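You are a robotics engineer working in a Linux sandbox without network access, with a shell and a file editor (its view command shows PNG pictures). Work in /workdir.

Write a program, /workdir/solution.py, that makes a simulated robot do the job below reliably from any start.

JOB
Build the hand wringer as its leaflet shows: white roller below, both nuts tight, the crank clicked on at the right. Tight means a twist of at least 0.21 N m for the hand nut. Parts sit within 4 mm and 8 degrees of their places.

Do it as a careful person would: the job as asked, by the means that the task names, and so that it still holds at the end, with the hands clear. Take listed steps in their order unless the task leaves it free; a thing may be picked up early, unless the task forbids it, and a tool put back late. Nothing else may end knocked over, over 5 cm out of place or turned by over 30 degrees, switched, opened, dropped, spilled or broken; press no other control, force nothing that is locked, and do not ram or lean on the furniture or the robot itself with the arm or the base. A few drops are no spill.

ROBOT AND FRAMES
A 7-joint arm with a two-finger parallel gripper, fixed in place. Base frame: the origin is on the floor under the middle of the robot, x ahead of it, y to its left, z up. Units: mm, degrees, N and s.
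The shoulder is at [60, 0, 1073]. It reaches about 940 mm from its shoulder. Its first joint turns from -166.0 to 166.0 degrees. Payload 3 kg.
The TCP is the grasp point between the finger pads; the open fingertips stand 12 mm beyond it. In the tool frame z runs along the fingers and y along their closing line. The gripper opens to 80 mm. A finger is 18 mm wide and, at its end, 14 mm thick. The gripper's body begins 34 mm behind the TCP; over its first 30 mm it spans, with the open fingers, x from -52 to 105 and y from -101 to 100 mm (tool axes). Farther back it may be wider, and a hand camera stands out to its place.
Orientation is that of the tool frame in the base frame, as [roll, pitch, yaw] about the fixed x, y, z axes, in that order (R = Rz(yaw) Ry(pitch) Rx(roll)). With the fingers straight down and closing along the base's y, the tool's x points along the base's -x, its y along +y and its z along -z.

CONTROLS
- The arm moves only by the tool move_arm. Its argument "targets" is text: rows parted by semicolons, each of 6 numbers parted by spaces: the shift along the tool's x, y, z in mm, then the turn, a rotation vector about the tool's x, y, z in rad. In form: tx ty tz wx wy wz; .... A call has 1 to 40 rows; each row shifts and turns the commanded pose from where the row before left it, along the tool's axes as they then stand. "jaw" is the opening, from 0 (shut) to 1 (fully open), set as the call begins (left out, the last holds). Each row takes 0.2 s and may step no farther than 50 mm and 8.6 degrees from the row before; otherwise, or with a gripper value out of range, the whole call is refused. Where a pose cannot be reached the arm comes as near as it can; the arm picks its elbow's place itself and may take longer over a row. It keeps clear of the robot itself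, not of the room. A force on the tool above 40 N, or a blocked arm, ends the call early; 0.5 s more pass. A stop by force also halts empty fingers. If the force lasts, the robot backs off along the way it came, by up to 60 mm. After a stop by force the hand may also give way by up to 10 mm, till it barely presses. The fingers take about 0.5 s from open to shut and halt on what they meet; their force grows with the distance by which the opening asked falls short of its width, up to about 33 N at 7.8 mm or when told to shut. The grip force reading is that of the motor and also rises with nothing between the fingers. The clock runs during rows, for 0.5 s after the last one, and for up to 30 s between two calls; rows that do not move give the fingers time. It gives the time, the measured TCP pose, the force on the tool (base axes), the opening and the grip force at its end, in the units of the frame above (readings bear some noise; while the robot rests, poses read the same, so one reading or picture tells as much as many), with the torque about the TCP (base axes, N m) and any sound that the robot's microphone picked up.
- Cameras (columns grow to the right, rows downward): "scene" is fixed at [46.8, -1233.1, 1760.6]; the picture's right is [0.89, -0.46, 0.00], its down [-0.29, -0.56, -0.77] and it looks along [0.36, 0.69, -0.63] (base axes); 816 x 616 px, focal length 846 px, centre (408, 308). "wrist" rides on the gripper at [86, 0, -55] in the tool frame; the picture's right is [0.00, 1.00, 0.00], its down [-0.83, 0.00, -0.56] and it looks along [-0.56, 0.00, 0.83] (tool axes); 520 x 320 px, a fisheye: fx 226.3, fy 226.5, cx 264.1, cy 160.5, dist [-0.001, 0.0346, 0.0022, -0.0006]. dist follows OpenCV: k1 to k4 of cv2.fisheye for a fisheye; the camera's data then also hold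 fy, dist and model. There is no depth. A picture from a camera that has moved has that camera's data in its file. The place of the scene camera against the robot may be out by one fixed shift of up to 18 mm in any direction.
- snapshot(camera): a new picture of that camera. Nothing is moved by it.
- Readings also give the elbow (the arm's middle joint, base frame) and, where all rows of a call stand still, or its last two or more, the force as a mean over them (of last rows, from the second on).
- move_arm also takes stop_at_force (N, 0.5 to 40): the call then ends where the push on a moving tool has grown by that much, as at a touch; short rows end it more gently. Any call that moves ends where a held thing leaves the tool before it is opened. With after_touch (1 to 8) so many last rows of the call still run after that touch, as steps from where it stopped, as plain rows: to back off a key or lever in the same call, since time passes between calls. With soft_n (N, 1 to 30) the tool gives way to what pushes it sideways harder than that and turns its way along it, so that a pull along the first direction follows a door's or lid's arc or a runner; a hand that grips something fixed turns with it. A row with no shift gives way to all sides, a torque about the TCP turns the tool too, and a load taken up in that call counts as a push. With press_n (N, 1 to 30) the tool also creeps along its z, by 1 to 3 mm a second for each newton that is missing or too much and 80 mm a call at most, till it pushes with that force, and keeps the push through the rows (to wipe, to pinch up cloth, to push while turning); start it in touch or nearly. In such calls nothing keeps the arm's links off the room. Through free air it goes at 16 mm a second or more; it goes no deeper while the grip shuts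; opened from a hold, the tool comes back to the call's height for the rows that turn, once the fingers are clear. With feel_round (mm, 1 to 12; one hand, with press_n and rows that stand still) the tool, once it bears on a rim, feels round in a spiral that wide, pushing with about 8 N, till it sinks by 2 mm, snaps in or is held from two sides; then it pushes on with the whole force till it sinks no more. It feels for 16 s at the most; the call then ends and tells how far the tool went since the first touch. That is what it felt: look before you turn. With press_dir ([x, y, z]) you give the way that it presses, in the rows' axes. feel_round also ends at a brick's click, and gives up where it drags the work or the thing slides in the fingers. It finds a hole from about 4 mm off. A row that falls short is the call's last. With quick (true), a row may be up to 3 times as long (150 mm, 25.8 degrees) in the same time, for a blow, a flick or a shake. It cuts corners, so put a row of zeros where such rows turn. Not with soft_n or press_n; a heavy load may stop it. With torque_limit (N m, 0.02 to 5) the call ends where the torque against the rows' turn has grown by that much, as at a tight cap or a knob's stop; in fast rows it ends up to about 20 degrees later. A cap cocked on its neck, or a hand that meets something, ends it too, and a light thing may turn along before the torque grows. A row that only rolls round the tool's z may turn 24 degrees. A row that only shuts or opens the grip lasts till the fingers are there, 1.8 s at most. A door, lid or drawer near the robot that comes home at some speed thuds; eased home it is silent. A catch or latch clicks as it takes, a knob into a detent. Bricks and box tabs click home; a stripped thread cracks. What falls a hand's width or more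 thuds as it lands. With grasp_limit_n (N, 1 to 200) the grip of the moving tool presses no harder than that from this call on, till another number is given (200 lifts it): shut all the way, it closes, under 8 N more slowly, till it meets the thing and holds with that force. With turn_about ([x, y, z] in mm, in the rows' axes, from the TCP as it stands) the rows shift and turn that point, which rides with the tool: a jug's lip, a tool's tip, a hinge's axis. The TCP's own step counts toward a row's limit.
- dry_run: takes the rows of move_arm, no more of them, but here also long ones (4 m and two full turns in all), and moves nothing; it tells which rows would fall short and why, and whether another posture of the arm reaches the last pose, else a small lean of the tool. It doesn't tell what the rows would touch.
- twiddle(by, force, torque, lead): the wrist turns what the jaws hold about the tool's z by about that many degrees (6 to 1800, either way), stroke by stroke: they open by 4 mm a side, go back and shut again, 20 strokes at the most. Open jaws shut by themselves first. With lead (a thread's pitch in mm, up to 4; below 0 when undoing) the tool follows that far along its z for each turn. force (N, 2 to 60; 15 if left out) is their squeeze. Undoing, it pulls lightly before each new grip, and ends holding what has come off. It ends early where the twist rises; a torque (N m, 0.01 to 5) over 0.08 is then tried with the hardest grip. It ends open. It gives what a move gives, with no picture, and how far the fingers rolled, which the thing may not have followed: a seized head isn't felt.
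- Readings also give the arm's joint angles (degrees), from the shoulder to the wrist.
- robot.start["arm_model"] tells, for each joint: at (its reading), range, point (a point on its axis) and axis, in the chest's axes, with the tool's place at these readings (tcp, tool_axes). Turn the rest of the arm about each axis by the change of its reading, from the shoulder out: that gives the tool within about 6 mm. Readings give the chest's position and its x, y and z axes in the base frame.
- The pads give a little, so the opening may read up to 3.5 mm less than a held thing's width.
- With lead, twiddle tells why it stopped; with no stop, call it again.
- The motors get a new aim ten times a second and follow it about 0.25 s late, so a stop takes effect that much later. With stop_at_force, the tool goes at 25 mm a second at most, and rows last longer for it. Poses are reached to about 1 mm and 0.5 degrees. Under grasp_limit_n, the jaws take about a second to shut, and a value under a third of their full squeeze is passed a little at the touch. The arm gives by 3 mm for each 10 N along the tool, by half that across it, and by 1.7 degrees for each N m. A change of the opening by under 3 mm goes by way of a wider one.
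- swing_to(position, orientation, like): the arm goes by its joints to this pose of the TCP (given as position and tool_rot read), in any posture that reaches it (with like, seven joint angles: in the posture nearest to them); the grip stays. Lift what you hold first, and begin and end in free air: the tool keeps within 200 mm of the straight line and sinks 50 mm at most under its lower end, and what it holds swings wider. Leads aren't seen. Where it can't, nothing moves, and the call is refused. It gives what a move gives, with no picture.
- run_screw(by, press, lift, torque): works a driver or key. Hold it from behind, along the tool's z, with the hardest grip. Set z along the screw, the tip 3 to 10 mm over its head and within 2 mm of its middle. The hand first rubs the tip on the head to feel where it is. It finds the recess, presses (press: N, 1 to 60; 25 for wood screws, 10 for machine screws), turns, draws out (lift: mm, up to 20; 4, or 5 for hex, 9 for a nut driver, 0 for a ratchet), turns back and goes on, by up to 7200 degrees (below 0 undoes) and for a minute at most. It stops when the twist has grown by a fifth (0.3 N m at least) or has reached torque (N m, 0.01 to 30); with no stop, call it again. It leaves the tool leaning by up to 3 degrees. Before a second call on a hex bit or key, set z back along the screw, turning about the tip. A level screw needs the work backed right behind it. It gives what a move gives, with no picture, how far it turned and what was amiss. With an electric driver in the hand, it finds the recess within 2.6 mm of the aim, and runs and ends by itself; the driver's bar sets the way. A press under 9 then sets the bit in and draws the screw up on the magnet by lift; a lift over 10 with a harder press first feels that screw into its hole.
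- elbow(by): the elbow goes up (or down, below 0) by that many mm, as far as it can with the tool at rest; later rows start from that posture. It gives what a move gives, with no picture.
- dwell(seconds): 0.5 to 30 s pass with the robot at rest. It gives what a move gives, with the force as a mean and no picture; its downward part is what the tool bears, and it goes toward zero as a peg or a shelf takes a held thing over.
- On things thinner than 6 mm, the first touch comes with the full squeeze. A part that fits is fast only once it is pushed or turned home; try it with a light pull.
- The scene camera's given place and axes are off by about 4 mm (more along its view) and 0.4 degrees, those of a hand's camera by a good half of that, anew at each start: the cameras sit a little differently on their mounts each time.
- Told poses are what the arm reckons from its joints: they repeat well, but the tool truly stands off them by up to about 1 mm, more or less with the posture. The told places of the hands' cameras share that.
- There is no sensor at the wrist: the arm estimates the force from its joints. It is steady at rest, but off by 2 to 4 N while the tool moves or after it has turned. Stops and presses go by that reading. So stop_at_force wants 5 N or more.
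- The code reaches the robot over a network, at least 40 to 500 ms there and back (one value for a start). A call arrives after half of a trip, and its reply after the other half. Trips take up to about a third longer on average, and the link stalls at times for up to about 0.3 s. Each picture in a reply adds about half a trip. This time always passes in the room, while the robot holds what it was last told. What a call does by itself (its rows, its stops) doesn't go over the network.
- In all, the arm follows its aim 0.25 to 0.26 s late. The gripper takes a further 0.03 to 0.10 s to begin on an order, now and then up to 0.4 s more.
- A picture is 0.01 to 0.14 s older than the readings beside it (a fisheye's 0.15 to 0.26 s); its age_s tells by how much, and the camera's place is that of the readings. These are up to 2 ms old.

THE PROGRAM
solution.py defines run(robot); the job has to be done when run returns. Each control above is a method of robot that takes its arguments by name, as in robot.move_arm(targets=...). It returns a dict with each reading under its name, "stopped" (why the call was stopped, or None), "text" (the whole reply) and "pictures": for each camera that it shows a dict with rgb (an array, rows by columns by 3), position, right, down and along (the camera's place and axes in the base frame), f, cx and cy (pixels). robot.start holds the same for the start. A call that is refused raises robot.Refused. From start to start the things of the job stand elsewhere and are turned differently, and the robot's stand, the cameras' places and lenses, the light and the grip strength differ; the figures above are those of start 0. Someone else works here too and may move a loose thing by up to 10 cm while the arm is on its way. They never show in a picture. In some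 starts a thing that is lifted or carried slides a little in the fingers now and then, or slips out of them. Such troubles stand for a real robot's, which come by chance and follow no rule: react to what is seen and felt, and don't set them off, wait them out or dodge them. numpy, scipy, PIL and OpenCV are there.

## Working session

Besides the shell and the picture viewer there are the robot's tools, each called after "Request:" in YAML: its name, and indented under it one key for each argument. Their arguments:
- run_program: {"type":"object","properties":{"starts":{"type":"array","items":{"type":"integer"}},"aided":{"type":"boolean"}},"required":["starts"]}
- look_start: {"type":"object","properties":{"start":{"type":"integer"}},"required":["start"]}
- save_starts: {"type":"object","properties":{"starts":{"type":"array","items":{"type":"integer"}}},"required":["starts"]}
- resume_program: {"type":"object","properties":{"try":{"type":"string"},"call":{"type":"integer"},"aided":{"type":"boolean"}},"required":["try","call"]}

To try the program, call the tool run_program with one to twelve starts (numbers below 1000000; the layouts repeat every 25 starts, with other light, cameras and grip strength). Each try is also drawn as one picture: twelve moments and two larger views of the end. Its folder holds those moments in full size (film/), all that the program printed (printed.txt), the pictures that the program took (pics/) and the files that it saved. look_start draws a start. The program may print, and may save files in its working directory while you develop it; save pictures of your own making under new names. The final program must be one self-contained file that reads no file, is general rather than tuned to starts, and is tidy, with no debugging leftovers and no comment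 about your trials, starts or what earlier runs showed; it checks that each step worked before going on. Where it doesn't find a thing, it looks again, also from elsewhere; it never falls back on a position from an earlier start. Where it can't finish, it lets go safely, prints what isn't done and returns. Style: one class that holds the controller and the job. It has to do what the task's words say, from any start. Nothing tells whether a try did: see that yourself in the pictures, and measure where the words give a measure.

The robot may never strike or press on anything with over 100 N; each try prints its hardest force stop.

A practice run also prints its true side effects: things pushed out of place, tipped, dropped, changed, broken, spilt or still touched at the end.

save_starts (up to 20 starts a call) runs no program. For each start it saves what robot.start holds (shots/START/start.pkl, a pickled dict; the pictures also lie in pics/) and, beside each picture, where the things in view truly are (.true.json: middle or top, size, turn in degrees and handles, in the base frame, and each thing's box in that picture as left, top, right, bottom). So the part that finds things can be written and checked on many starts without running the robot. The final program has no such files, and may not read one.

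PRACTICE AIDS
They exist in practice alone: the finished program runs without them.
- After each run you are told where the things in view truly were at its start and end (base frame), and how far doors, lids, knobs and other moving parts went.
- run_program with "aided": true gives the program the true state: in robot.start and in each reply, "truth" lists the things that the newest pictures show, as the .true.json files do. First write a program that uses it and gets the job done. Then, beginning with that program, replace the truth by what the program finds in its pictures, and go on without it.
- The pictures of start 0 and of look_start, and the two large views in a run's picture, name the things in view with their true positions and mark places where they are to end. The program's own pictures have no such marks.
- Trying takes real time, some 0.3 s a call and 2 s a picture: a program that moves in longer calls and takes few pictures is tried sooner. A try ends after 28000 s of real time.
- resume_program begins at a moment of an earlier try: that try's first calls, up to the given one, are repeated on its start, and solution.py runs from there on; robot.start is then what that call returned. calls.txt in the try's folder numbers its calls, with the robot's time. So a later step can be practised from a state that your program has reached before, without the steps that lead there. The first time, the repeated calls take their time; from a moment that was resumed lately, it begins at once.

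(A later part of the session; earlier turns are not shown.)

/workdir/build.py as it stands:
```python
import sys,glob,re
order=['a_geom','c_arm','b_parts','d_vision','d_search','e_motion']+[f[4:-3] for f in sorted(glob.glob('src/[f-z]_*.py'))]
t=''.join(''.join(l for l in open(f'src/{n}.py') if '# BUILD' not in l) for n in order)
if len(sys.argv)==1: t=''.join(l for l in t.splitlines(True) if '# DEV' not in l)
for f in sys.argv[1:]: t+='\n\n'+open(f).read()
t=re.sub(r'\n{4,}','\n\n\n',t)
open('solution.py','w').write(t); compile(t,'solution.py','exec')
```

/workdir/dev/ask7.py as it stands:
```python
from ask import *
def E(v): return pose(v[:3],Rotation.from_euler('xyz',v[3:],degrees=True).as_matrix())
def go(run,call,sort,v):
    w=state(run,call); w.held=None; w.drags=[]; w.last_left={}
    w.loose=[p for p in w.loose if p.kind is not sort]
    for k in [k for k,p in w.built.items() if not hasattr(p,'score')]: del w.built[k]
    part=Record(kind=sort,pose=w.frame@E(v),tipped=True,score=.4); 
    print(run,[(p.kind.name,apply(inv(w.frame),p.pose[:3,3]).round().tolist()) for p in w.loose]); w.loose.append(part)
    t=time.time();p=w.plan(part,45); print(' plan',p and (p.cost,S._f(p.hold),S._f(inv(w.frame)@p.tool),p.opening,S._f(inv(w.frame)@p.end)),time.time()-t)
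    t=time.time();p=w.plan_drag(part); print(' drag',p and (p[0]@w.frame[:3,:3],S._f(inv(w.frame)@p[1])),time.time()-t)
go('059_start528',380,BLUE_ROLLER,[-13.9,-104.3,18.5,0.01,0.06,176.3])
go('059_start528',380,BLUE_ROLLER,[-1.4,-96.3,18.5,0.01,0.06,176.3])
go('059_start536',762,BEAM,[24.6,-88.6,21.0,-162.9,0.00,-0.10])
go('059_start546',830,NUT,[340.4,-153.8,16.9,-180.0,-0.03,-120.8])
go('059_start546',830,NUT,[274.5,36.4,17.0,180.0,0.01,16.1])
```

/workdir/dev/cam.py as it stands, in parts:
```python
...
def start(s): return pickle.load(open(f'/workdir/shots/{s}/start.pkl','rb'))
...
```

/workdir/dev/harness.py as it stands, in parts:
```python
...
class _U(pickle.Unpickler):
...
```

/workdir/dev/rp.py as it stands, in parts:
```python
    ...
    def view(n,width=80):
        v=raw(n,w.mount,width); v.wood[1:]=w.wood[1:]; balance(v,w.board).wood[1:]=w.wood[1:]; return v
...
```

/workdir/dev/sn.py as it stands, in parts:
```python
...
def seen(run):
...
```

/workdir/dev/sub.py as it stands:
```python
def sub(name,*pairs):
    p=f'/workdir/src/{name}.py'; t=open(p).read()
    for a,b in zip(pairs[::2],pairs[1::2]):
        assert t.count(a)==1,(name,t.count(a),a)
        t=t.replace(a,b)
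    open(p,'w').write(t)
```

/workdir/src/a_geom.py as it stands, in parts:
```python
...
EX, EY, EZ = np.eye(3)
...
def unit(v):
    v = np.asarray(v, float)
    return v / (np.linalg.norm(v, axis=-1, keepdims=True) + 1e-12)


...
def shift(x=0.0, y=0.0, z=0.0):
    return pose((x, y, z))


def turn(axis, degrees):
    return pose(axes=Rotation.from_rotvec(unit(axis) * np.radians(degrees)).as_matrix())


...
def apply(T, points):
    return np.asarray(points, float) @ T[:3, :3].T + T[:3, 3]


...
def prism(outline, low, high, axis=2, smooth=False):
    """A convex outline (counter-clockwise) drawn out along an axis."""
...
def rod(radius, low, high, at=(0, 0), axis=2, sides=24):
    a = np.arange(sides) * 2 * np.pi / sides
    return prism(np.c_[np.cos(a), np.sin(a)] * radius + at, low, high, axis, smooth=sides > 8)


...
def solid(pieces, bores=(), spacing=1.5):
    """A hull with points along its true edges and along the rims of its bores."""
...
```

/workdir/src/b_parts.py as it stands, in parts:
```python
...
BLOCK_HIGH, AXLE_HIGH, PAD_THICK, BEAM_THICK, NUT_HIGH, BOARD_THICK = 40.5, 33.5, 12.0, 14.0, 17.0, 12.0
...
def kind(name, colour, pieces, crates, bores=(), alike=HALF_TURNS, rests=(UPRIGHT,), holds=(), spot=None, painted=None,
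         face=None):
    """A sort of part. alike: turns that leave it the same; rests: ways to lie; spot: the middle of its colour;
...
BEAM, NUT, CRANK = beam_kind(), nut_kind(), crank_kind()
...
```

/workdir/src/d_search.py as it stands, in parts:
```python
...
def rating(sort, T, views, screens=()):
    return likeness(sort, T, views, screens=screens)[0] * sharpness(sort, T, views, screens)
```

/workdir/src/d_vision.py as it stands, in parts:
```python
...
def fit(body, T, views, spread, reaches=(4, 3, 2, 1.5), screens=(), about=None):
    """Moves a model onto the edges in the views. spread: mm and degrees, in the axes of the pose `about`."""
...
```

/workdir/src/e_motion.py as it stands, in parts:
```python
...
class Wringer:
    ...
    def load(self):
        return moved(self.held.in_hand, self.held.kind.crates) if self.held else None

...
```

```bash
cd /workdir && cat > /tmp/e2.py <<'E'
import sys; sys.path.insert(0,'/workdir/dev')
from sub import sub
sub('g_grip','''        cost[(room.min(0) < min(room[0, 0], 0) - 3) | (apply(inv(self.board), ends[:, :3, 3])[:, 1] < -150)] = np.inf
''','''        cost[room.min(0) < min(room[0, 0], 0) - (7 if sort.rolls else 3)] = np.inf
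        cost[apply(inv(self.board), ends[:, :3, 3])[:, 1] < -150] = np.inf
''','''        standing = lambda spot, T: spot @ shift(z=-apply(T, sort.body.corners)[:, 2].min()) @ T
''','''        standing = lambda spot, T: spot @ shift(z=1.8 * (len(leans) > 1) - apply(T, sort.body.corners)[:, 2].min()) @ T
''')
E
python /tmp/e2.py && python build.py dev/harness.py && cd dev && export OMP_NUM_THREADS=1 OPENBLAS_NUM_THREADS=1 && python ask7.py | grep -v "^059"; cat one.py
```

```text
 plan None 0.6187543869018555
 drag (array([-23.49,   8.55,  -0.  ]), '[-13.9 -104.3 49.0 -180.0 -0.02 -90.1]') 2.996983528137207
 plan None 0.5366268157958984
 drag (array([-180.  ,   -0.03,   -0.  ]), '[-1.41 -96.3 49.0 -180.0 -0.02 -90.1]') 2.940974473953247
 plan None 0.6867408752441406
 drag (array([-220.  ,   -0.1 ,    0.01]), '[24.6 -86.5 33.3 180.0 -0.01 -90.0]') 3.117372989654541
 plan (np.float64(160.9920286712399), '[0.00 -0.00 0.81 -0.00 -30.0 -30.0]', '[340.4 -153.8 16.1 180.0 30.0 -90.8]', 50, '[361.1 -162.8 18.9 -109.4 -58.5 -133.2]') 6.3800554275512695
 drag (array([-23.51,   8.51,  -0.  ]), '[340.4 -153.8 28.9 180.0 -0.00 45.1]') 0.5888242721557617
 plan (np.float64(113.61326124611044), '[-0.00 -0.00 2.47 -0.00 10.0 -120.0]', '[274.5 36.4 14.5 -180.0 -10.0 136.1]', 50, '[281.1 -163.0 18.7 180.0 0.01 30.1]') 10.774628639221191
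 drag (array([ 50.16, -86.51,   0.02]), '[270.7 39.0 30.7 -180.0 -15.0 145.1]') 0.6463191509246826
def EXPERIMENT(w):
    w.note(w.robot.r.dwell(seconds=0.5)); w.aim = w.tool
    step = next(s for s in LEAFLET if s.name not in w.built)
    if not w.held and w.hints.get(step.kind.name):
        w.last_left[step.kind.name] = w.hints[step.kind.name][-1][0]
        if np.linalg.norm((inv(w.frame @ step.seat) @ w.tool)[:2, 3]) < 30:
            w.built[step.name] = Record(kind=step.kind, pose=w.frame @ step.seat @ shift(z=step.entry))
    try: w.insist(w.put_in, step, tries=3); print('OK', step.name)
    except Trouble as t: print('FAILED', t)
```

```bash
cd /workdir && cat > /tmp/e3.py <<'E'
import sys; sys.path.insert(0,'/workdir/dev')
from sub import sub
sub('g_grip','''shift(z=1.8 * (len(leans) > 1) - apply(T''','''shift(z=-apply(T''',
'''        A slide across the fingers or along the line of sight takes better evidence."""
        held, sort = self.held, self.held.kind
''','''        A slide across the fingers or along the line of sight takes better evidence.
        A nut held from below shows too little of itself to tell."""
        held, sort = self.held, self.held.kind
        if sort is NUT and held.in_hand[2, 2] > 0:
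            return
''')
E
python /tmp/e3.py; sed -n 45,70p dev/harness.py; grep -n "MARK dropped" runs/059_start528/log.txt runs/059_start536/log.txt runs/059_start526/log.txt | tail -30 | awk -F: '{print $1,$3}'
```

```text
class _U(pickle.Unpickler):
    def persistent_load(s, n): return _KINDS[n]
def MARK(name):
    LOG('== MARK', name, 'call', _D.calls, 'cpu %.0f' % (time.process_time() - _D.t0))
    with open('state_%d.pkl' % _D.calls, 'wb') as f: _P(f).dump({k: v for k, v in vars(_D.w).items() if k not in ('robot', 'reply')})
def run(robot):
    _D.log = open('log.txt', 'w'); robot = _Robot(robot)
    try:
        if robot.start.get('time_s', 1) > 0:
            path = open('/workdir/resume.txt').read().strip()
            w = _D.w = Wringer.__new__(Wringer); w.card = None; w.hints = {}; w.mirages = []; w.failed_grips = []; w.drags = []; w.last_left = {}; vars(w).update(_U(open(path, 'rb')).load()); w.robot = robot; w.resumed = True; w.clicked = False
            _D.calls = int(path.split('_')[-1][:-4]); w.reply = dict(stopped=None, text='')
        else: w = _D.w = Wringer(robot)
        (globals().get('EXPERIMENT') or Wringer.work)(w)
    except Exception:
        LOG(traceback.format_exc()); print('CRASH', traceback.format_exc()[-300:])
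    finally:
        pickle.dump(dict(pics=_D.pics, seen=_D.seen, mount=_D.w.mount, frame=_D.w.frame, board=_D.w.board, wood=_D.w.wood), open('seen.pkl', 'wb'))
runs/059_start528/log.txt == MARK dropped call 52 cpu 67
runs/059_start528/log.txt == MARK dropped call 140 cpu 87
runs/059_start528/log.txt == MARK dropped call 248 cpu 99
runs/059_start528/log.txt == MARK dropped call 309 cpu 116
runs/059_start536/log.txt == MARK dropped call 61 cpu 55
runs/059_start536/log.txt == MARK dropped call 83 cpu 56
runs/059_start536/log.txt == MARK dropped call 200 cpu 77
runs/059_start536/log.txt == MARK dropped call 369 cpu 108
runs/059_start536/log.txt == MARK dropped call 482 cpu 169
runs/059_start536/log.txt == MARK dropped call 557 cpu 175
runs/059_start536/log.txt == MARK dropped call 647 cpu 190
runs/059_start526/log.txt == MARK dropped call 54 cpu 74
runs/059_start526/log.txt == MARK dropped call 115 cpu 86
runs/059_start526/log.txt == MARK dropped call 136 cpu 87
runs/059_start526/log.txt == MARK dropped call 206 cpu 97
runs/059_start526/log.txt == MARK dropped call 250 cpu 102
runs/059_start526/log.txt == MARK dropped call 297 cpu 109
runs/059_start526/log.txt == MARK dropped call 320 cpu 114
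runs/059_start526/log.txt == MARK dropped call 369 cpu 118
```

```bash
cd /workdir && python - <<'E'
s=open('dev/harness.py').read()
s=s.replace("path = open('/workdir/resume.txt').read().strip()","path = min(open('/workdir/resume.txt').read().split(), key=lambda p: np.linalg.norm(_U(open(p, 'rb')).load()['tool'][:3, 3] - robot.start['position']))")
open('dev/harness.py','w').write(s)
E
printf '%s\n' /workdir/runs/059_start528/state_309.pkl /workdir/runs/059_start526/state_369.pkl /workdir/runs/059_start536/state_647.pkl /workdir/runs/059_start546/state_830.pkl > resume.txt; python build.py dev/harness.py dev/one.py
```

```text
(no output)
```

Request:
resume_program:
  try: "059_start528"
  call: 309
  aided: true

```text
start 528: the program ran to its end; ended at 690 s after 66 calls; force stops 1, the hardest at 40 N; side effects: none; picture: runs/060_start528/film.png
truly, at the start (base frame, mm): drain pan middle [611.0, 452.0, 752.0], turned 88.0 degrees; bearing block middle [462.0, 409.0, 762.0], turned -20.0 degrees; bearing block middle [532.0, 416.0, 762.0], turned 9.0 degrees; bearing block middle [357.0, 511.0, 762.0], turned -157.0 degrees; bearing block middle [354.0, 573.0, 762.0], turned -172.0 degrees; pressure pad middle [433.0, 477.0, 755.0], turned 104.0 degrees; buffer middle [369.0, 376.0, 752.0], turned 43.0 degrees; pressure pad middle [483.0, 655.0, 743.0], turned -19.0 degrees; buffer middle [404.0, 524.0, 752.0], turned -49.0 degrees; drive roller middle [454.0, 157.0, 765.0], turned 0.0 degrees; top roller middle [379.0, 170.0, 765.0], turned 0.0 degrees; top beam middle [498.0, -308.0, 737.0], turned 1.0 degrees; hand nut middle [584.0, -44.0, 750.0], turned -166.0 degrees; hand nut middle [637.0, -204.0, 750.0], turned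 115.0 degrees; crank middle [533.0, -98.0, 771.0], turned -78.0 degrees
truly, at the end (base frame, mm): drain pan middle [585.0, 170.0, 766.0], turned 90.0 degrees; bearing block middle [584.0, 295.0, 807.0], turned -90.0 degrees; bearing block middle [584.0, 45.0, 807.0], turned 90.0 degrees; bearing block middle [584.0, 295.0, 848.0], turned -90.0 degrees; bearing block middle [584.0, 45.0, 848.0], turned -90.0 degrees; pressure pad middle [414.0, 461.0, 755.0], turned 125.0 degrees; buffer middle [369.0, 376.0, 752.0], turned 43.0 degrees; pressure pad middle [483.0, 655.0, 743.0], turned -19.0 degrees; buffer middle [404.0, 524.0, 752.0], turned -49.0 degrees; drive roller middle [584.0, 156.0, 820.0], turned 0.0 degrees; top roller middle [486.0, 168.0, 762.0], turned 176.0 degrees; top beam middle [498.0, -308.0, 737.0], turned 1.0 degrees; hand nut middle [584.0, -44.0, 750.0], turned -166.0 degrees; hand nut middle [637.0, -204.0, 750.0], turned 115.0 degrees; crank middle [533.0, -98.0, 771.0], turned -78.0 degrees; wringer frame middle [584.0, 170.0, 835.0], turned -90.0 degrees
Trying again: the blue roller cannot be got at where it lies.
Trying again: the blue roller cannot be got at where it lies.
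FAILED the blue roller cannot be got at where it lies
```

Request:
resume_program:
  try: "059_start546"
  call: 830
  aided: true

```text
start 546: the program ran to its end; ended at 1866 s after 126 calls; force stops 0; side effects: none; picture: runs/061_start546/film.png
truly, at the start (base frame, mm): drain pan middle [381.0, 622.0, 752.0], turned -45.0 degrees; bearing block middle [238.0, 653.0, 762.0], turned 144.0 degrees; bearing block middle [257.0, 385.0, 762.0], turned 91.0 degrees; bearing block middle [238.0, 542.0, 762.0], turned 66.0 degrees; bearing block middle [412.0, 511.0, 762.0], turned 45.0 degrees; pressure pad middle [180.0, 638.0, 743.0], turned -42.0 degrees; buffer middle [113.0, 584.0, 740.0], turned 112.0 degrees; pressure pad middle [432.0, 673.0, 748.0], turned -175.0 degrees; buffer middle [320.0, 452.0, 752.0], turned 101.0 degrees; drive roller middle [493.0, 291.0, 765.0], turned 45.0 degrees; top roller middle [431.0, 247.0, 765.0], turned 45.0 degrees; top beam middle [792.0, -41.0, 748.0], turned -44.0 degrees; hand nut middle [769.0, 255.0, 750.0], turned 50.0 degrees; hand nut middle [804.0, 168.0, 750.0], turned 46.0 degrees; crank middle [719.0, 184.0, 771.0], turned -52.0 degrees
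truly, at the end (base frame, mm): drain pan middle [574.0, 394.0, 769.0], turned -45.0 degrees; bearing block middle [664.0, 303.0, 848.0], turned 135.0 degrees; bearing block middle [664.0, 303.0, 807.0], turned 135.0 degrees; bearing block middle [487.0, 480.0, 848.0], turned 135.0 degrees; bearing block middle [487.0, 480.0, 807.0], turned -45.0 degrees; pressure pad middle [487.0, 480.0, 881.0], turned 135.0 degrees; drive roller middle [585.0, 382.0, 820.0], turned 45.0 degrees; top roller middle [576.0, 391.0, 861.0], turned 45.0 degrees; top beam middle [575.0, 391.0, 908.0], turned -45.0 degrees; hand nut middle [723.0, 23.0, 758.0], turned 133.0 degrees; crank middle [719.0, 184.0, 771.0], turned -52.0 degrees; dryer ball middle [1056.0, -20.0, 756.0], turned -131.0 degrees; ball holder middle [982.0, -192.0, 742.0], turned -45.0 degrees; wringer board middle [515.0, 332.0, 747.0], turned -45.0 degrees; wringer frame middle [575.0, 392.0, 835.0], turned -45.0 degrees
Trying again: the right hand nut is not seen in its place.
CRASH ^^^^^^^^^^^^^^^
  File "solution.py", line 1343, in collect
    spot = apply(part.pose, sort.spot)
  File "solution.py", line 58, in apply
    return np.asarray(points, float) @ T[:3, :3].T + T[:3, 3]
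                                       ~^^^^^^^^
TypeError: 'NoneType' object is not subscriptable
```

```bash
cd /workdir; ls runs | tail -2; for r in $(ls runs | tail -2); do ./lh $r 'DROP|TROUBLE|MARK|#|plan|drag' 150 | head -60; done
```

```text
060_start528
061_start546
 #0 found blue roller [-14.0 -104.3 18.7 0.01 0.04 176.4] score 0.43 pics [0, 1]
 #1 kept blue roller [-14.1 -104.5 18.5 0.01 0.09 176.3] score 0.48 pics [2, 3]
plan None
drag blue roller [-23.5 8.55 -0.00] [-14.1 -104.5 49.0 -180.0 -0.02 -90.1]
 #2 found blue roller [-14.6 -104.0 18.0 0.01 0.01 176.4] score 0.40 pics [5, 4]
 #3 kept blue roller [-14.7 -104.1 18.0 0.01 0.03 176.4] score 0.45 pics [6, 7]
plan None
drag blue roller [23.5 8.55 -0.00] [-14.7 -104.1 48.5 -180.0 -0.02 -90.1]
 #4 found blue roller [1.42 -98.0 18.0 0.01 0.01 176.4] score 0.42 pics [8, 9]
 #5 kept blue roller [1.64 -98.1 17.9 0.01 0.02 176.3] score 0.48 pics [10, 11]
plan None
TROUBLE the blue roller cannot be got at where it lies
 #6 kept blue roller [1.57 -97.8 17.8 0.01 0.05 176.4] score 0.48 pics [12, 13]
plan None
TROUBLE the blue roller cannot be got at where it lies
 #7 kept blue roller [1.45 -97.8 17.9 0.01 0.08 176.3] score 0.48 pics [14, 15]
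plan None
TROUBLE the blue roller cannot be got at where it lies
 #0 built hand nut [124.6 20.5 171.7 -0.02 -0.07 23.7] score 0.01 pics [0]
 #1 frame frame [-0.06 -1.17 0.00 0.00 0.00 -0.02] score 0.36 L1128 pics [0, 1]
 #2 built hand nut [125.3 20.5 171.0 0.05 0.02 35.8] score 0.02 pics [0, 1]
 #3 frame frame [-0.09 0.81 0.03 0.00 0.00 0.13] score 0.35 L2034 pics [0, 1, 2]
 #4 built hand nut [125.3 20.3 170.5 0.03 0.05 35.4] score 0.02 pics [0, 1, 2]
TROUBLE the right hand nut is not seen in its place
 #5 found hand nut [275.1 36.3 16.8 180.0 0.01 15.7] score 0.25 pics [4, 3]
 #6 kept hand nut [274.1 36.3 16.8 180.0 -0.00 15.9] score 0.26 pics [5, 6]
plan 113.77 grip [-0.00 -0.00 2.31 -0.00 10.0 -120.0] skew [0.00 0.00 0.00] open 50 direct False change 1.07 0.22
 #7 found hand nut [361.3 -163.5 16.9 180.0 0.01 34.5] score 0.30 pics [9]
 #8 kept hand nut [361.4 -162.6 16.5 180.0 0.02 33.7] score 0.28 pics [10, 11]
plan 160.92 grip [-0.00 0.00 0.85 -0.00 -30.0 -30.0] skew [0.00 0.00 0.00] open 50 direct False change 1.03 0.84
 #9 found hand nut [364.6 -165.0 14.7 90.0 -0.00 178.2] score 0.25 pics [15, 14]
 #10 kept hand nut [364.4 -164.8 15.1 90.0 -0.00 178.6] score 0.18 pics [16, 17]
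 #11 gone hand nut [364.2 -165.3 15.2 90.0 -0.00 178.0] score 0.11 pics [17]
 #12 found hand nut [438.8 -245.7 14.6 91.3 17.6 -77.2] score 0.35 pics [17]
plan 88.11 grip [0.94 6.67 14.1 -180.0 -60.0 -105.0] skew [8.00 0.00 0.00] open 50 direct False change 0.63 0.45
 #13 gone hand nut [438.0 -244.9 14.7 91.3 17.5 -80.2] score 0.01 pics [18]
 #14 found hand nut [364.9 -142.6 14.4 90.0 0.00 -1.71] score 0.24 pics [20, 19]
 #15 kept hand nut [366.1 -143.2 14.5 90.0 0.00 -1.56] score 0.16 pics [21, 22]
 #16 fresh hand nut [364.8 -165.1 15.4 90.0 -0.00 177.7] score 0.19 pics [21, 22]
plan 56.43 grip [0.00 1.66 14.0 -180.0 -60.0 -90.0] skew [0.00 0.00 0.00] open 50 direct False change 5.71 179.40
 #17 kept hand nut [364.5 -165.0 15.4 90.0 -0.01 179.2] score 0.17 pics [21, 22, 23]
 #18 gone hand nut [364.5 -164.8 15.4 90.0 -0.01 179.5] score 0.12 pics [23]
```

```bash
cd /workdir && grep -n "press_n\|stop_at_force=6" runs/060_start528/log.txt | cut -c1-260; cd dev && export OMP_NUM_THREADS=1 OPENBLAS_NUM_THREADS=1 && python sn.py 061_start546 9 10 12 17 8 2>&1 | tail -3; grep -n "def recognise" -A42 ../src/d_search.py
```

```text
21:   c326 t580 move_ stop_at_force=6 [-14.3 -103.8 51.5] F [-0.50 2.30 -1.00] w 0.00 {'stopped': "stopped in row 13: the force on the tool changed by as much as was asked; the commanded pose now lies on the row's line, as far along as the tool got", 'stopped 
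22:   c327 t582 move_ press_n=10 press_dir=[0.0, -0.002, 1.0] stop_at_force=20 [-16.0 -101.8 51.5] F [-0.10 1.00 1.00] w 0.00 {'stopped': 'stopped in row 3: the force on the tool passed its limit at 40 N (the readings are from after the stop); the commanded po
44:   c347 t623 move_ stop_at_force=6 [-15.0 -103.5 51.8] F [1.50 -1.40 1.80] w 0.00 {'stopped': "stopped in row 13: the force on the tool changed by as much as was asked; the commanded pose now lies on the row's line, as far along as the tool got", 'stops so 
45:   c348 t625 move_ press_n=10 press_dir=[-0.002, -0.002, 1.0] stop_at_force=20 [5.46 -94.5 52.1] F [-8.50 -0.88 10.4] w 0.00 {'stops so far': '1, the hardest at 40 N'} 
159:def recognise(sort, board, views, place, yaw, screens=(), over=False):
160-    """The best reading of a place as a part of this sort. over: it is a flat part that lies on its face."""
161-    views = best_views(views, apply(board, np.r_[place, ground(place) + 15]), screens)
162-    best = Record(kind=sort, pose=None, score=0.0, tipped=False)
163-    if not views:
164-        return best
165-    step = np.linalg.norm(views[0].eye[:3, 3] - apply(board, np.r_[place, 15])).clip(220) / 150
166-    shifts = np.mgrid[-12:12.1:step, -12:12.1:step, 0:1].reshape(3, -1).T
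167-    guesses = []
168-    for T, tipped, odd in stances(sort, place, yaw, over):
169-        scores = likeness(sort, board @ T, views, shifts, screens, rough=True) * 0.96 ** odd
170-        guesses.append((scores.max(), pose(shifts[scores.argmax()]) @ board @ T, tipped, odd))
171-    for _, T, tipped, odd in sorted(guesses, key=lambda guess: -guess[0])[:6]:
172-        spread = (5, 5, 4, 10, 10, 15) if tipped else (5, 5, 3 if yaw is not None else 1.5, 0.3, 0.3, 15)
173-        T = fit(sort.body, T, views, spread, (3, 2, 1.5) if yaw is None else (7, 5, 3, 2, 1.5), screens)
174-        score = rating(sort, T, views, screens) * 0.96 ** odd
175-        if score > best.score:
176-            best = Record(kind=sort, pose=T, score=score, tipped=tipped)
177-    return by_its_ends(best, views, screens)
178-
179-
180-def by_its_ends(part, views, screens=()):
181-    """A long part's sides fit anywhere along its length. Gives the reading at which its ends fit too."""
182-    if not part.kind.long or part.score < 0.1:
183-        return part
184-    ways = np.arange(-135, 136, 3)
185-    way = ways[np.argmax([likeness(part.kind, part.pose @ shift(way), views, screens=screens)[0] for way in ways])]
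186-    T = fit(part.kind.body, part.pose @ shift(way), views, (3, 3, 2, 1, 1, 2), (3, 2, 1.5), screens)
187-    score = rating(part.kind, T, views, screens)
188-    return Record(kind=part.kind, pose=T, score=score, tipped=True) if abs(way) > 3 and score > 1.03 * part.score else part
189-
190-
191-def by_rocking(part, views, screens):
192-    """A small, tipped part may fit at one end only. Gives the best reading that is found by rocking it."""
193-    sort, random = part.kind, np.random.default_rng(0)
194-    for _ in range(40 if part.tipped and not sort.long and 0.1 < part.score < 0.4 else 0):
195-        pivot = pose(random.choice(sort.body.points))
196-        T = part.pose @ pivot @ twist(np.r_[0, 0, 0, random.normal(0, 0.17, 3)]) @ inv(pivot)
197-        T = fit(sort.body, T, views, (8, 8, 8, 15, 15, 15), (7, 5, 4, 3, 2, 1.5), screens)
198-        score = rating(sort, T, views, screens)
199-        if score > 1.1 * part.score:
200-            part = Record(kind=sort, pose=T, score=score, tipped=True)
201-    return part
```

View /workdir/v/sn.png

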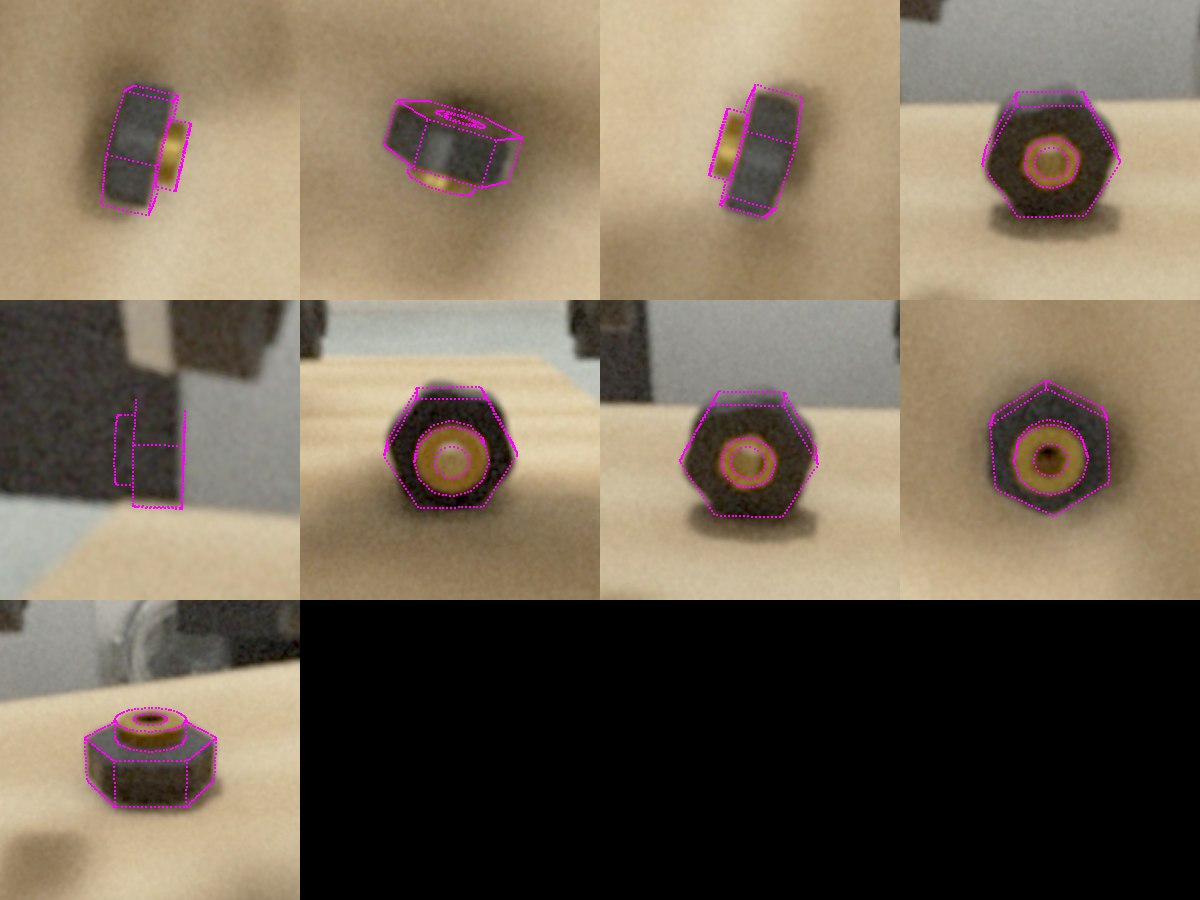

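```bash
cd /workdir && grep -n "^def rod" -B32 -A45 src/a_geom.py | sed -n 1,95p; cd dev && export OMP_NUM_THREADS=1 OPENBLAS_NUM_THREADS=1 && cat > ask9.py <<'E'
from ask import *
def variant(pts):
    out=np.array([(r*np.cos(np.radians(a+k)),r*np.sin(np.radians(a+k))) for k in range(0,360,60) for a,r in pts])
    pieces=[prism(out,5,NUT_HIGH),rod(9,0,5,sides=12)]
    bores=[rod(4.2, 0, NUT_HIGH, sides=12), rod(6.5, 16.9, NUT_HIGH, sides=16)]
    return Record(**{**vars(NUT),'body':solid(pieces,bores,1.0)})
V={'hex':NUT}
for a,R in ((6,15.9),(8,15.7),(8,16.0),(10,15.6),(6,16.2)): V[f'cut{a}_{R}']=variant([(-a,R),(a,R)])
for R,m in ((16,15.5),(16.2,15.7)): V[f'r{R}']=variant([(-9,m),(0,R),(9,m)])
def job(run):
    D=seen(run); out=[]
    for n,(what,k,T,idx) in enumerate(D.seen):
        if k=='hand nut' and what in('kept','held','built'):
            vs=[D.view(idx[-1])]
            sc=[rating(s,fit(s.body,T,vs,(2,2,1,1,1,4),(2,1.5)),vs) for s in V.values()]
            if max(sc)>0.1: out.append((what+('_up' if T[2,2]>.8 else '_down' if T[2,2]<-.8 else '_edge'),sc))
    return out
if __name__=='__main__':
    with Pool(2) as p: R=sum(p.map(job,['061_start546','059_start534','059_start531','059_start538','059_start541','059_start546'],1),[])
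    print(list(V))
    for c in sorted({r[0] for r in R}):
        a=np.array([r[1] for r in R if r[0]==c]); print(c,len(a),a.mean(0).round(2),a.min(0).round(2))
E
python ask9.py
```

```text
74-    z = unit(z)
75-    x = unit(np.asarray(x, float) - np.dot(x, z) * z)
76-    return pose(at, np.column_stack([x, np.cross(z, x), z]))
77-
78-
79-def heading(v):
80-    return np.degrees(np.arctan2(v[1], v[0]))
81-
82-
83-# ---------------------------------------------------------------- solids
84-
85-def prism(outline, low, high, axis=2, smooth=False):
86-    """A convex outline (counter-clockwise) drawn out along an axis."""
87-    outline = np.asarray(outline, float)
88-    order = np.argsort([(axis + 1) % 3, (axis + 2) % 3, axis])
89-    lift = lambda flat, level: np.c_[flat, np.full(len(flat), level)][:, order]
90-    foot, top, along = lift(outline, low), lift(outline, high), np.eye(3)[axis]
91-    side = unit(np.cross(np.roll(foot, -1, 0) - foot, along))
92-    edges = []
93-    for i in range(len(outline)):
94-        j = (i + 1) % len(outline)
95-        edges += [(foot[i], foot[j], side[i], -along, False), (top[i], top[j], side[i], along, False),
96-                  (foot[j], top[j], side[i], side[j], smooth)]
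97-    return Record(corners=np.r_[foot, top], edges=edges, normals=np.r_[side, [-along, along]],
98-                  levels=np.r_[(side * foot).sum(1), -low, high])
99-
100-
101-def box(x0, x1, y0, y1, z0, z1):
102-    (x0, x1), (y0, y1) = sorted((x0, x1)), sorted((y0, y1))
103-    return prism([(x0, y0), (x1, y0), (x1, y1), (x0, y1)], z0, z1)
104-
105-
106:def rod(radius, low, high, at=(0, 0), axis=2, sides=24):
107-    a = np.arange(sides) * 2 * np.pi / sides
108-    return prism(np.c_[np.cos(a), np.sin(a)] * radius + at, low, high, axis, smooth=sides > 8)
109-
110-
111-def barrel(profile, at=(0, 0), sides=16):
112-    """A convex, rounded piece turned about z. profile: pairs of radius and height."""
113-    shape = ConvexHull(np.concatenate([rod(radius, z, z + 1, at, sides=sides).corners[:sides] for radius, z in profile]))
114-    normals, planes = shape.equations[:, :3], np.unique(shape.equations.round(6), axis=0)
115-    edges = [(*shape.points[np.intersect1d(*shape.simplices[[i, j]])], normals[i], normals[j], True)
116-             for i, others in enumerate(shape.neighbors) for j in others if i < j and normals[i] @ normals[j] < 0.99999]
117-    return Record(corners=shape.points, edges=edges, normals=planes[:, :3], levels=-planes[:, 3])
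118-
119-
120-def hull(pieces):
121-    """A union of convex pieces."""
122-    return Record(pieces=pieces, normals=np.concatenate([p.normals for p in pieces]),
123-                  levels=np.concatenate([p.levels for p in pieces]),
124-                  first=np.cumsum([0] + [len(p.levels) for p in pieces[:-1]]),
125-                  corners=np.concatenate([p.corners for p in pieces]))
126-
127-
128-def solid(pieces, bores=(), spacing=1.5):
129-    """A hull with points along its true edges and along the rims of its bores."""
130-    body, rows = hull(pieces), []
131-    for is_rim, group in enumerate((pieces, bores)):
132-        for a, b, n1, n2, smooth in (edge for piece in group for edge in piece.edges):
133-            if is_rim and smooth:
134-                continue
135-            length = np.linalg.norm(b - a)
136-            count = max(1, round(length / spacing))
137-            traits = np.r_[(b - a) / length, n2 if is_rim else n1, n2, smooth, is_rim, length / count]
138-            rows.append(np.c_[a + np.outer(np.arange(count) + 0.5, b - a) / count, np.tile(traits, (count, 1))])
139-    rows = np.concatenate(rows)
140-    at, n1, n2 = rows[:, :3], rows[:, 6:9], rows[:, 9:12]
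141-    across = unit(n1 - n2)
142-    covered = [inside(body, at + 0.1 * d) for d in (across, -across, unit(n1 + n2))]
143-    flush = (covered[0] != covered[1]) & ~covered[2]
144-    rows = rows[~(flush | (covered[0] & covered[1])) | (rows[:, 13] > 0)]
145-    body.points, body.tangents, body.n1, body.n2 = (rows[:, k:k + 3] for k in (0, 3, 6, 9))
146-    body.smooth, body.rim, body.lengths = rows[:, 12] > 0, rows[:, 13] > 0, rows[:, 14]
147-    return body
148-
149-
150-def inside(body, points):
151-    return (np.maximum.reduceat(points @ body.normals.T - body.levels, body.first, 1) < 0).any(1)
['hex', 'cut6_15.9', 'cut8_15.7', 'cut8_16.0', 'cut10_15.6', 'cut6_16.2', 'r16', 'r16.2']
built_up 24 [0.33 0.3  0.3  0.3  0.29 0.3  0.3  0.3 ] [0.28 0.27 0.25 0.25 0.25 0.26 0.25 0.25]
held_down 8 [0.29 0.26 0.26 0.26 0.25 0.27 0.25 0.25] [0.2  0.18 0.16 0.17 0.18 0.18 0.16 0.16]
held_edge 11 [0.29 0.27 0.26 0.27 0.26 0.27 0.26 0.26] [0.19 0.19 0.18 0.19 0.19 0.18 0.18 0.17]
held_up 31 [0.32 0.31 0.31 0.3  0.3  0.3  0.3  0.3 ] [0.19 0.18 0.18 0.18 0.18 0.18 0.16 0.17]
kept_down 12 [0.25 0.22 0.21 0.22 0.21 0.23 0.21 0.21] [0.17 0.17 0.17 0.16 0.16 0.16 0.15 0.16]
kept_edge 8 [0.16 0.16 0.17 0.17 0.17 0.17 0.16 0.17] [0.1  0.12 0.12 0.12 0.12 0.12 0.12 0.12]
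kept_up 21 [0.29 0.28 0.28 0.29 0.27 0.29 0.27 0.28] [0.16 0.15 0.15 0.16 0.14 0.16 0.15 0.16]
```

```bash
cd /workdir && cat > /tmp/e4.py <<'E'
import sys; sys.path.insert(0,'/workdir/dev')
from sub import sub
sub('f_find','''        for part in found:
            spot = apply''','''        for part in better(0):
            spot = apply''',
'''        return part.score > 0.15 and any(rating(sort, part.pose, views[-1:], screens) > least
                                         for sort, least in ((part.kind, 0.12), (in_glare, 0.17)))
''','''        last = max(rating(part.kind, part.pose, views[-1:], screens), 0.7 * rating(in_glare, part.pose, views[-1:], screens))
        return min(part.score / 0.15, last / 0.12) > part.kind.crisp
''','''            if now.score < 0.14:''','''            if now.score < 0.14 * part.kind.crisp:''')
sub('b_parts','''         face=None):''','''         face=None, crisp=1.0):''','''face: edges that show only while a flat part is the right way up."""''','''face: edges that show only while a flat part is the right way up;
    crisp: how well its edges show at worst."""''','''face=face and solid(face))''','''face=face and solid(face), crisp=crisp)''',
'''painted=lambda x, y, z: np.hypot(x, y) > 10)''','''painted=lambda x, y, z: np.hypot(x, y) > 10, crisp=0.75)''')
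sub('g_grip','''                cost[unit(shifts) @ unit(way) > 0.6] = np.inf
''','''                cost[(unit(shifts) @ unit(way) > 0.6) & (shifts @ way < 3 * way @ way)] = np.inf
''','''        shifts = [turn(EZ, a)[:3, 0] * length for a in range(0, 360, 20) for length in lengths]
''','''        shifts = [turn(EZ, a)[:3, 0] * length for a in (*range(0, 360, 20), -3, 3, 177, 183) for length in lengths]
''','''(7 if sort.rolls else 3)''','''(8 if sort.rolls else 3)''')
E
python /tmp/e4.py; grep -n "pose=None\|\.pose is None" src/*.py; grep -n "def leaning" -A62 src/d_search.py | tail -32; python build.py dev/harness.py dev/one.py; cd dev; export OMP_NUM_THREADS=1 OPENBLAS_NUM_THREADS=1; python ask7.py | grep drag | head -3
```

```text
src/d_search.py:162:    best = Record(kind=sort, pose=None, score=0.0, tipped=False)
294-        T = pose(at, R) @ pose(pivot - sort.middle) @ flip @ pose(-pivot)
295-        T = fit(sort.body, T, views, spread, (5, 4, 3, 2, 1.5), screens)
296-        T = T @ turn(EX, sort.rolls * (heading(T[2, 1:3]) - 90))
297-        corners = apply(inv(board) @ T, sort.body.corners)
298-        sunk = max(0, (ground(corners) - corners[:, 2]).max() - 6)
299-        readings.append(Record(kind=sort, pose=T, score=rating(sort, T, views, screens) / (1 + sunk / 10), tipped=True))
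300-    best = max(readings, key=lambda part: part.score)
301-    for improve in (by_rocking, by_its_ends, by_its_face):
302-        best = improve(best, views, screens)
303-    return best
304-
305-
306-def shows_face(sort, T, views):
307-    """How clearly the views show the marks on a flat part's face, from 0 to 1."""
308-    shown = []
309-    for view in views:
310-        line = outline(sort.face, T, view, [(sort.body, T)])
311-        if line.lengths.sum() > 20:
312-            u, v = line.normals.T
313-            edges = sample(view.grain, line.pixels + np.linspace(-2, 2, 9)[:, None, None] * line.normals)
314-            agree = (edges * np.c_[u * u - v * v, 2 * u * v]).sum(2).max(0).clip(0)
315-            shown.append(np.average(agree ** 2, weights=line.lengths))
316-    LOG("   face", np.array(shown))  # DEV
317-    return np.mean(shown or 1)
318-
319-
320-def by_its_face(part, views, screens):
321-    """A flat part's outline fits either way up. Gives the reading that agrees with the marks on its face."""
322-    sort = part.kind
323-    for _ in range(2 if sort.face and abs(part.pose[2, 2]) > 0.7 else 0):
324-        other = part.pose @ shift(z=sort.size[2]) @ OVER
325-        if (shows_face(sort, max(part.pose, other, key=lambda T: T[2, 2]), views) > 0.38) == (part.pose[2, 2] > 0):
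 drag (array([-219.7 ,   11.47,   -0.01]), '[-13.9 -104.3 49.0 -180.0 -0.02 -90.1]') 1.8757145404815674
 drag (array([-219.7 ,   11.47,   -0.01]), '[-1.41 -96.3 49.0 -180.0 -0.02 -90.1]') 1.8257591724395752
 drag (array([-220.  ,   -0.1 ,    0.01]), '[24.6 -86.5 33.3 180.0 -0.01 -90.0]') 1.8751840591430664
```

Request:
resume_program:
  try: "059_start528"
  call: 309
  aided: true

```text
start 528: the program ran to its end; ended at 752 s after 89 calls; force stops 1, the hardest at 40 N; side effects: none; picture: runs/062_start528/film.png
truly, at the start (base frame, mm): drain pan middle [611.0, 452.0, 752.0], turned 88.0 degrees; bearing block middle [462.0, 409.0, 762.0], turned -20.0 degrees; bearing block middle [532.0, 416.0, 762.0], turned 9.0 degrees; bearing block middle [357.0, 511.0, 762.0], turned -157.0 degrees; bearing block middle [354.0, 573.0, 762.0], turned -172.0 degrees; pressure pad middle [433.0, 477.0, 755.0], turned 104.0 degrees; buffer middle [369.0, 376.0, 752.0], turned 43.0 degrees; pressure pad middle [483.0, 655.0, 743.0], turned -19.0 degrees; buffer middle [404.0, 524.0, 752.0], turned -49.0 degrees; drive roller middle [454.0, 157.0, 765.0], turned 0.0 degrees; top roller middle [379.0, 170.0, 765.0], turned 0.0 degrees; top beam middle [498.0, -308.0, 737.0], turned 1.0 degrees; hand nut middle [584.0, -44.0, 750.0], turned -166.0 degrees; hand nut middle [637.0, -204.0, 750.0], turned 115.0 degrees; crank middle [533.0, -98.0, 771.0], turned -78.0 degrees
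truly, at the end (base frame, mm): drain pan middle [585.0, 170.0, 766.0], turned 90.0 degrees; bearing block middle [584.0, 295.0, 807.0], turned -90.0 degrees; bearing block middle [584.0, 45.0, 807.0], turned 90.0 degrees; bearing block middle [584.0, 295.0, 848.0], turned -90.0 degrees; bearing block middle [584.0, 45.0, 848.0], turned -90.0 degrees; pressure pad middle [414.0, 461.0, 755.0], turned 125.0 degrees; buffer middle [369.0, 376.0, 752.0], turned 43.0 degrees; pressure pad middle [483.0, 655.0, 743.0], turned -19.0 degrees; buffer middle [404.0, 524.0, 752.0], turned -49.0 degrees; drive roller middle [584.0, 156.0, 820.0], turned 0.0 degrees; top roller middle [482.0, 177.0, 762.0], turned 176.0 degrees; top beam middle [498.0, -308.0, 737.0], turned 1.0 degrees; hand nut middle [584.0, -44.0, 750.0], turned -166.0 degrees; hand nut middle [637.0, -204.0, 750.0], turned 115.0 degrees; crank middle [533.0, -98.0, 771.0], turned -78.0 degrees; wringer frame middle [584.0, 170.0, 835.0], turned -90.0 degrees
Trying again: the blue roller cannot be got at where it lies.
Trying again: the blue roller cannot be got at where it lies.
FAILED the blue roller cannot be got at where it lies
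```

Request:
resume_program:
  try: "059_start546"
  call: 830
  aided: true

```text
start 546: the program ran to its end; ended at 1873 s after 139 calls; force stops 0; side effects: none; picture: runs/063_start546/film.png
truly, at the start (base frame, mm): drain pan middle [381.0, 622.0, 752.0], turned -45.0 degrees; bearing block middle [238.0, 653.0, 762.0], turned 144.0 degrees; bearing block middle [257.0, 385.0, 762.0], turned 91.0 degrees; bearing block middle [238.0, 542.0, 762.0], turned 66.0 degrees; bearing block middle [412.0, 511.0, 762.0], turned 45.0 degrees; pressure pad middle [180.0, 638.0, 743.0], turned -42.0 degrees; buffer middle [113.0, 584.0, 740.0], turned 112.0 degrees; pressure pad middle [432.0, 673.0, 748.0], turned -175.0 degrees; buffer middle [320.0, 452.0, 752.0], turned 101.0 degrees; drive roller middle [493.0, 291.0, 765.0], turned 45.0 degrees; top roller middle [431.0, 247.0, 765.0], turned 45.0 degrees; top beam middle [792.0, -41.0, 748.0], turned -44.0 degrees; hand nut middle [769.0, 255.0, 750.0], turned 50.0 degrees; hand nut middle [804.0, 168.0, 750.0], turned 46.0 degrees; crank middle [719.0, 184.0, 771.0], turned -52.0 degrees
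truly, at the end (base frame, mm): drain pan middle [574.0, 394.0, 769.0], turned -45.0 degrees; bearing block middle [664.0, 303.0, 848.0], turned 135.0 degrees; bearing block middle [664.0, 303.0, 807.0], turned 135.0 degrees; bearing block middle [487.0, 480.0, 848.0], turned 135.0 degrees; bearing block middle [487.0, 480.0, 807.0], turned -45.0 degrees; pressure pad middle [664.0, 303.0, 881.0], turned -45.0 degrees; buffer middle [663.0, 303.0, 890.0], turned -152.0 degrees; pressure pad middle [487.0, 480.0, 881.0], turned 135.0 degrees; drive roller middle [585.0, 382.0, 820.0], turned 45.0 degrees; top roller middle [576.0, 391.0, 861.0], turned 45.0 degrees; top beam middle [575.0, 391.0, 908.0], turned -45.0 degrees; hand nut middle [472.0, 465.0, 923.0], turned 13.0 degrees; hand nut middle [678.0, 318.0, 931.0], turned 160.0 degrees; crank middle [719.0, 184.0, 771.0], turned -52.0 degrees; wringer frame middle [575.0, 392.0, 835.0], turned -45.0 degrees; wringer leaflet middle [763.0, 544.0, 863.0], turned -42.0 degrees
Trying again: the right hand nut is not seen in its place.
OK right hand nut
```

```bash
cd /workdir; ls runs | tail -2; for r in $(ls runs | tail -2); do ./lh $r 'DROP|TROUBLE|MARK|#|plan|drag' 150 | head -50; done
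```

```text
062_start528
063_start546
 #0 found blue roller [-14.1 -104.5 18.7 0.01 0.03 176.4] score 0.44 pics [0, 1]
 #1 kept blue roller [-14.0 -104.5 18.7 0.01 0.10 176.4] score 0.45 pics [2, 3]
plan None
drag blue roller [-219.7 11.5 -0.01] [-14.0 -104.5 49.2 -180.0 -0.02 -90.1]
 #2 found blue roller [-15.2 -104.4 19.2 0.01 -0.01 176.5] score 0.27 pics [4]
 #3 kept blue roller [-15.2 -104.6 19.0 0.01 0.02 176.5] score 0.46 pics [6, 7]
plan None
drag blue roller [7.82 -44.3 0.01] [-15.2 -104.5 49.5 -180.0 -0.03 -70.1]
 #4 found blue roller [-15.2 -104.2 18.8 0.01 0.03 176.5] score 0.44 pics [8, 9]
 #5 kept blue roller [-15.2 -104.2 18.7 0.01 0.08 176.3] score 0.47 pics [10, 11]
plan None
drag blue roller [219.7 11.6 0.00] [-15.2 -104.2 49.2 -180.0 -0.03 -70.1]
 #6 found blue roller [-7.85 -102.2 18.9 0.01 -0.04 176.2] score 0.32 pics [13]
 #7 kept blue roller [-7.82 -102.2 18.3 -0.15 0.78 176.2] score 0.47 pics [14, 15]
plan None
TROUBLE the blue roller cannot be got at where it lies
 #8 kept blue roller [-7.89 -102.2 18.1 0.05 0.55 176.2] score 0.48 pics [16, 17]
plan None
TROUBLE the blue roller cannot be got at where it lies
 #9 kept blue roller [-7.65 -102.0 18.0 0.19 0.10 176.2] score 0.48 pics [18, 19]
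plan None
TROUBLE the blue roller cannot be got at where it lies
 #0 built hand nut [124.9 20.5 171.9 -0.02 -0.00 17.9] score 0.01 pics [0]
 #1 frame frame [-0.15 -0.94 0.00 0.00 0.00 0.00] score 0.37 L1125 pics [0, 1]
 #2 built hand nut [125.2 20.2 170.9 0.07 0.02 30.3] score 0.02 pics [0, 1]
 #3 frame frame [0.04 0.46 0.03 0.00 0.00 0.09] score 0.35 L2034 pics [0, 1, 2]
 #4 built hand nut [125.3 20.4 170.6 0.04 0.07 34.8] score 0.02 pics [0, 1, 2]
TROUBLE the right hand nut is not seen in its place
 #5 found hand nut [274.9 36.4 16.8 180.0 0.01 15.3] score 0.25 pics [4, 3]
 #6 kept hand nut [274.1 36.4 16.8 180.0 0.00 15.7] score 0.28 pics [5, 6]
plan 113.79 grip [-0.00 -0.00 2.29 -0.00 10.0 -120.0] skew [0.00 0.00 0.00] open 50 direct False change 0.80 0.38
 #7 found hand nut [360.6 -163.1 16.9 180.0 0.00 31.5] score 0.31 pics [9]
 #8 kept hand nut [361.5 -162.8 16.5 180.0 0.02 32.8] score 0.28 pics [10, 11]
plan 160.94 grip [-0.00 0.00 0.85 -0.00 -30.0 -30.0] skew [0.00 0.00 0.00] open 50 direct False change 1.09 1.31
 #9 found hand nut [358.3 -166.8 14.4 90.0 0.00 178.4] score 0.22 pics [14]
 #10 kept hand nut [358.7 -166.6 14.9 90.0 0.01 178.9] score 0.15 pics [15, 16]
plan 92.67 grip [0.98 6.96 14.1 -180.0 -60.0 -105.0] skew [8.00 0.00 0.00] open 50 direct False change 0.57 0.45
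 #11 held hand nut [356.3 -161.5 59.6 88.8 -3.57 177.1] score 0.29 pics [17]
 #12 held hand nut [320.8 -163.1 41.3 9.54 0.21 -179.9] score 0.24 pics [18]
 #13 found hand nut [320.9 -164.1 0.06 -0.01 0.00 -1.13] score 0.45 pics [19]
 #14 kept hand nut [321.2 -164.0 -0.26 -0.01 0.00 0.60] score 0.34 pics [20, 21]
plan 0.02 grip [-0.00 -0.00 14.0 180.0 0.00 0.00] skew [0.00 0.00 0.00] open 50 direct True change 0.45 1.73
 #15 held hand nut [321.5 -164.6 44.6 0.08 -0.89 0.51] score 0.30 pics [22]
 #16 held hand nut [124.7 20.9 199.3 0.29 -0.38 0.10] score 0.33 pics [23]
 #17 frame frame [-0.96 0.83 0.01 -0.00 0.00 0.05] score 0.33 L776 pics [23]
== MARK lined call 963 cpu 49
 #18 frame frame [0.09 -0.24 -0.01 0.00 0.00 0.02] score 0.32 L682 pics [24]
 #19 built hand nut [125.3 20.4 179.0 -0.06 -0.03 53.6] score 0.31 pics [24]
```

```bash
cd /workdir && grep -n "press_n" runs/062_start528/log.txt | cut -c1-280; cd dev && export OMP_NUM_THREADS=1 OPENBLAS_NUM_THREADS=1 && python sn.py 062_start528 p12 p13 p14 p15 2>&1 | tail -3
```

```text
22:   c327 t583 move_ press_n=10 press_dir=[0.002, 0.002, 1.0] stop_at_force=20 [-17.9 -103.6 51.6] F [2.20 -2.50 1.40] w 0.00 {'stopped': 'stopped in row 3: the force on the tool passed its limit at 40 N (the readings are from after the stop); the commanded pose is now the measu
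48:   c351 t636 move_ press_n=10 press_dir=[-0.002, -0.0, 1.0] stop_at_force=20 [-8.13 -149.6 41.8] F [-0.90 0.70 4.20] w 0.00 {'stops so far': '1, the hardest at 40 N'} 
69:   c370 t680 move_ press_n=10 press_dir=[0.003, -0.002, 1.0] stop_at_force=20 [-14.4 -101.2 51.8] F [1.70 1.20 -1.60] w 0.00 {'stopped': "stopped in row 4: the force on the tool changed by as much as was asked; the commanded pose now lies on the row's line, as far along as the
```

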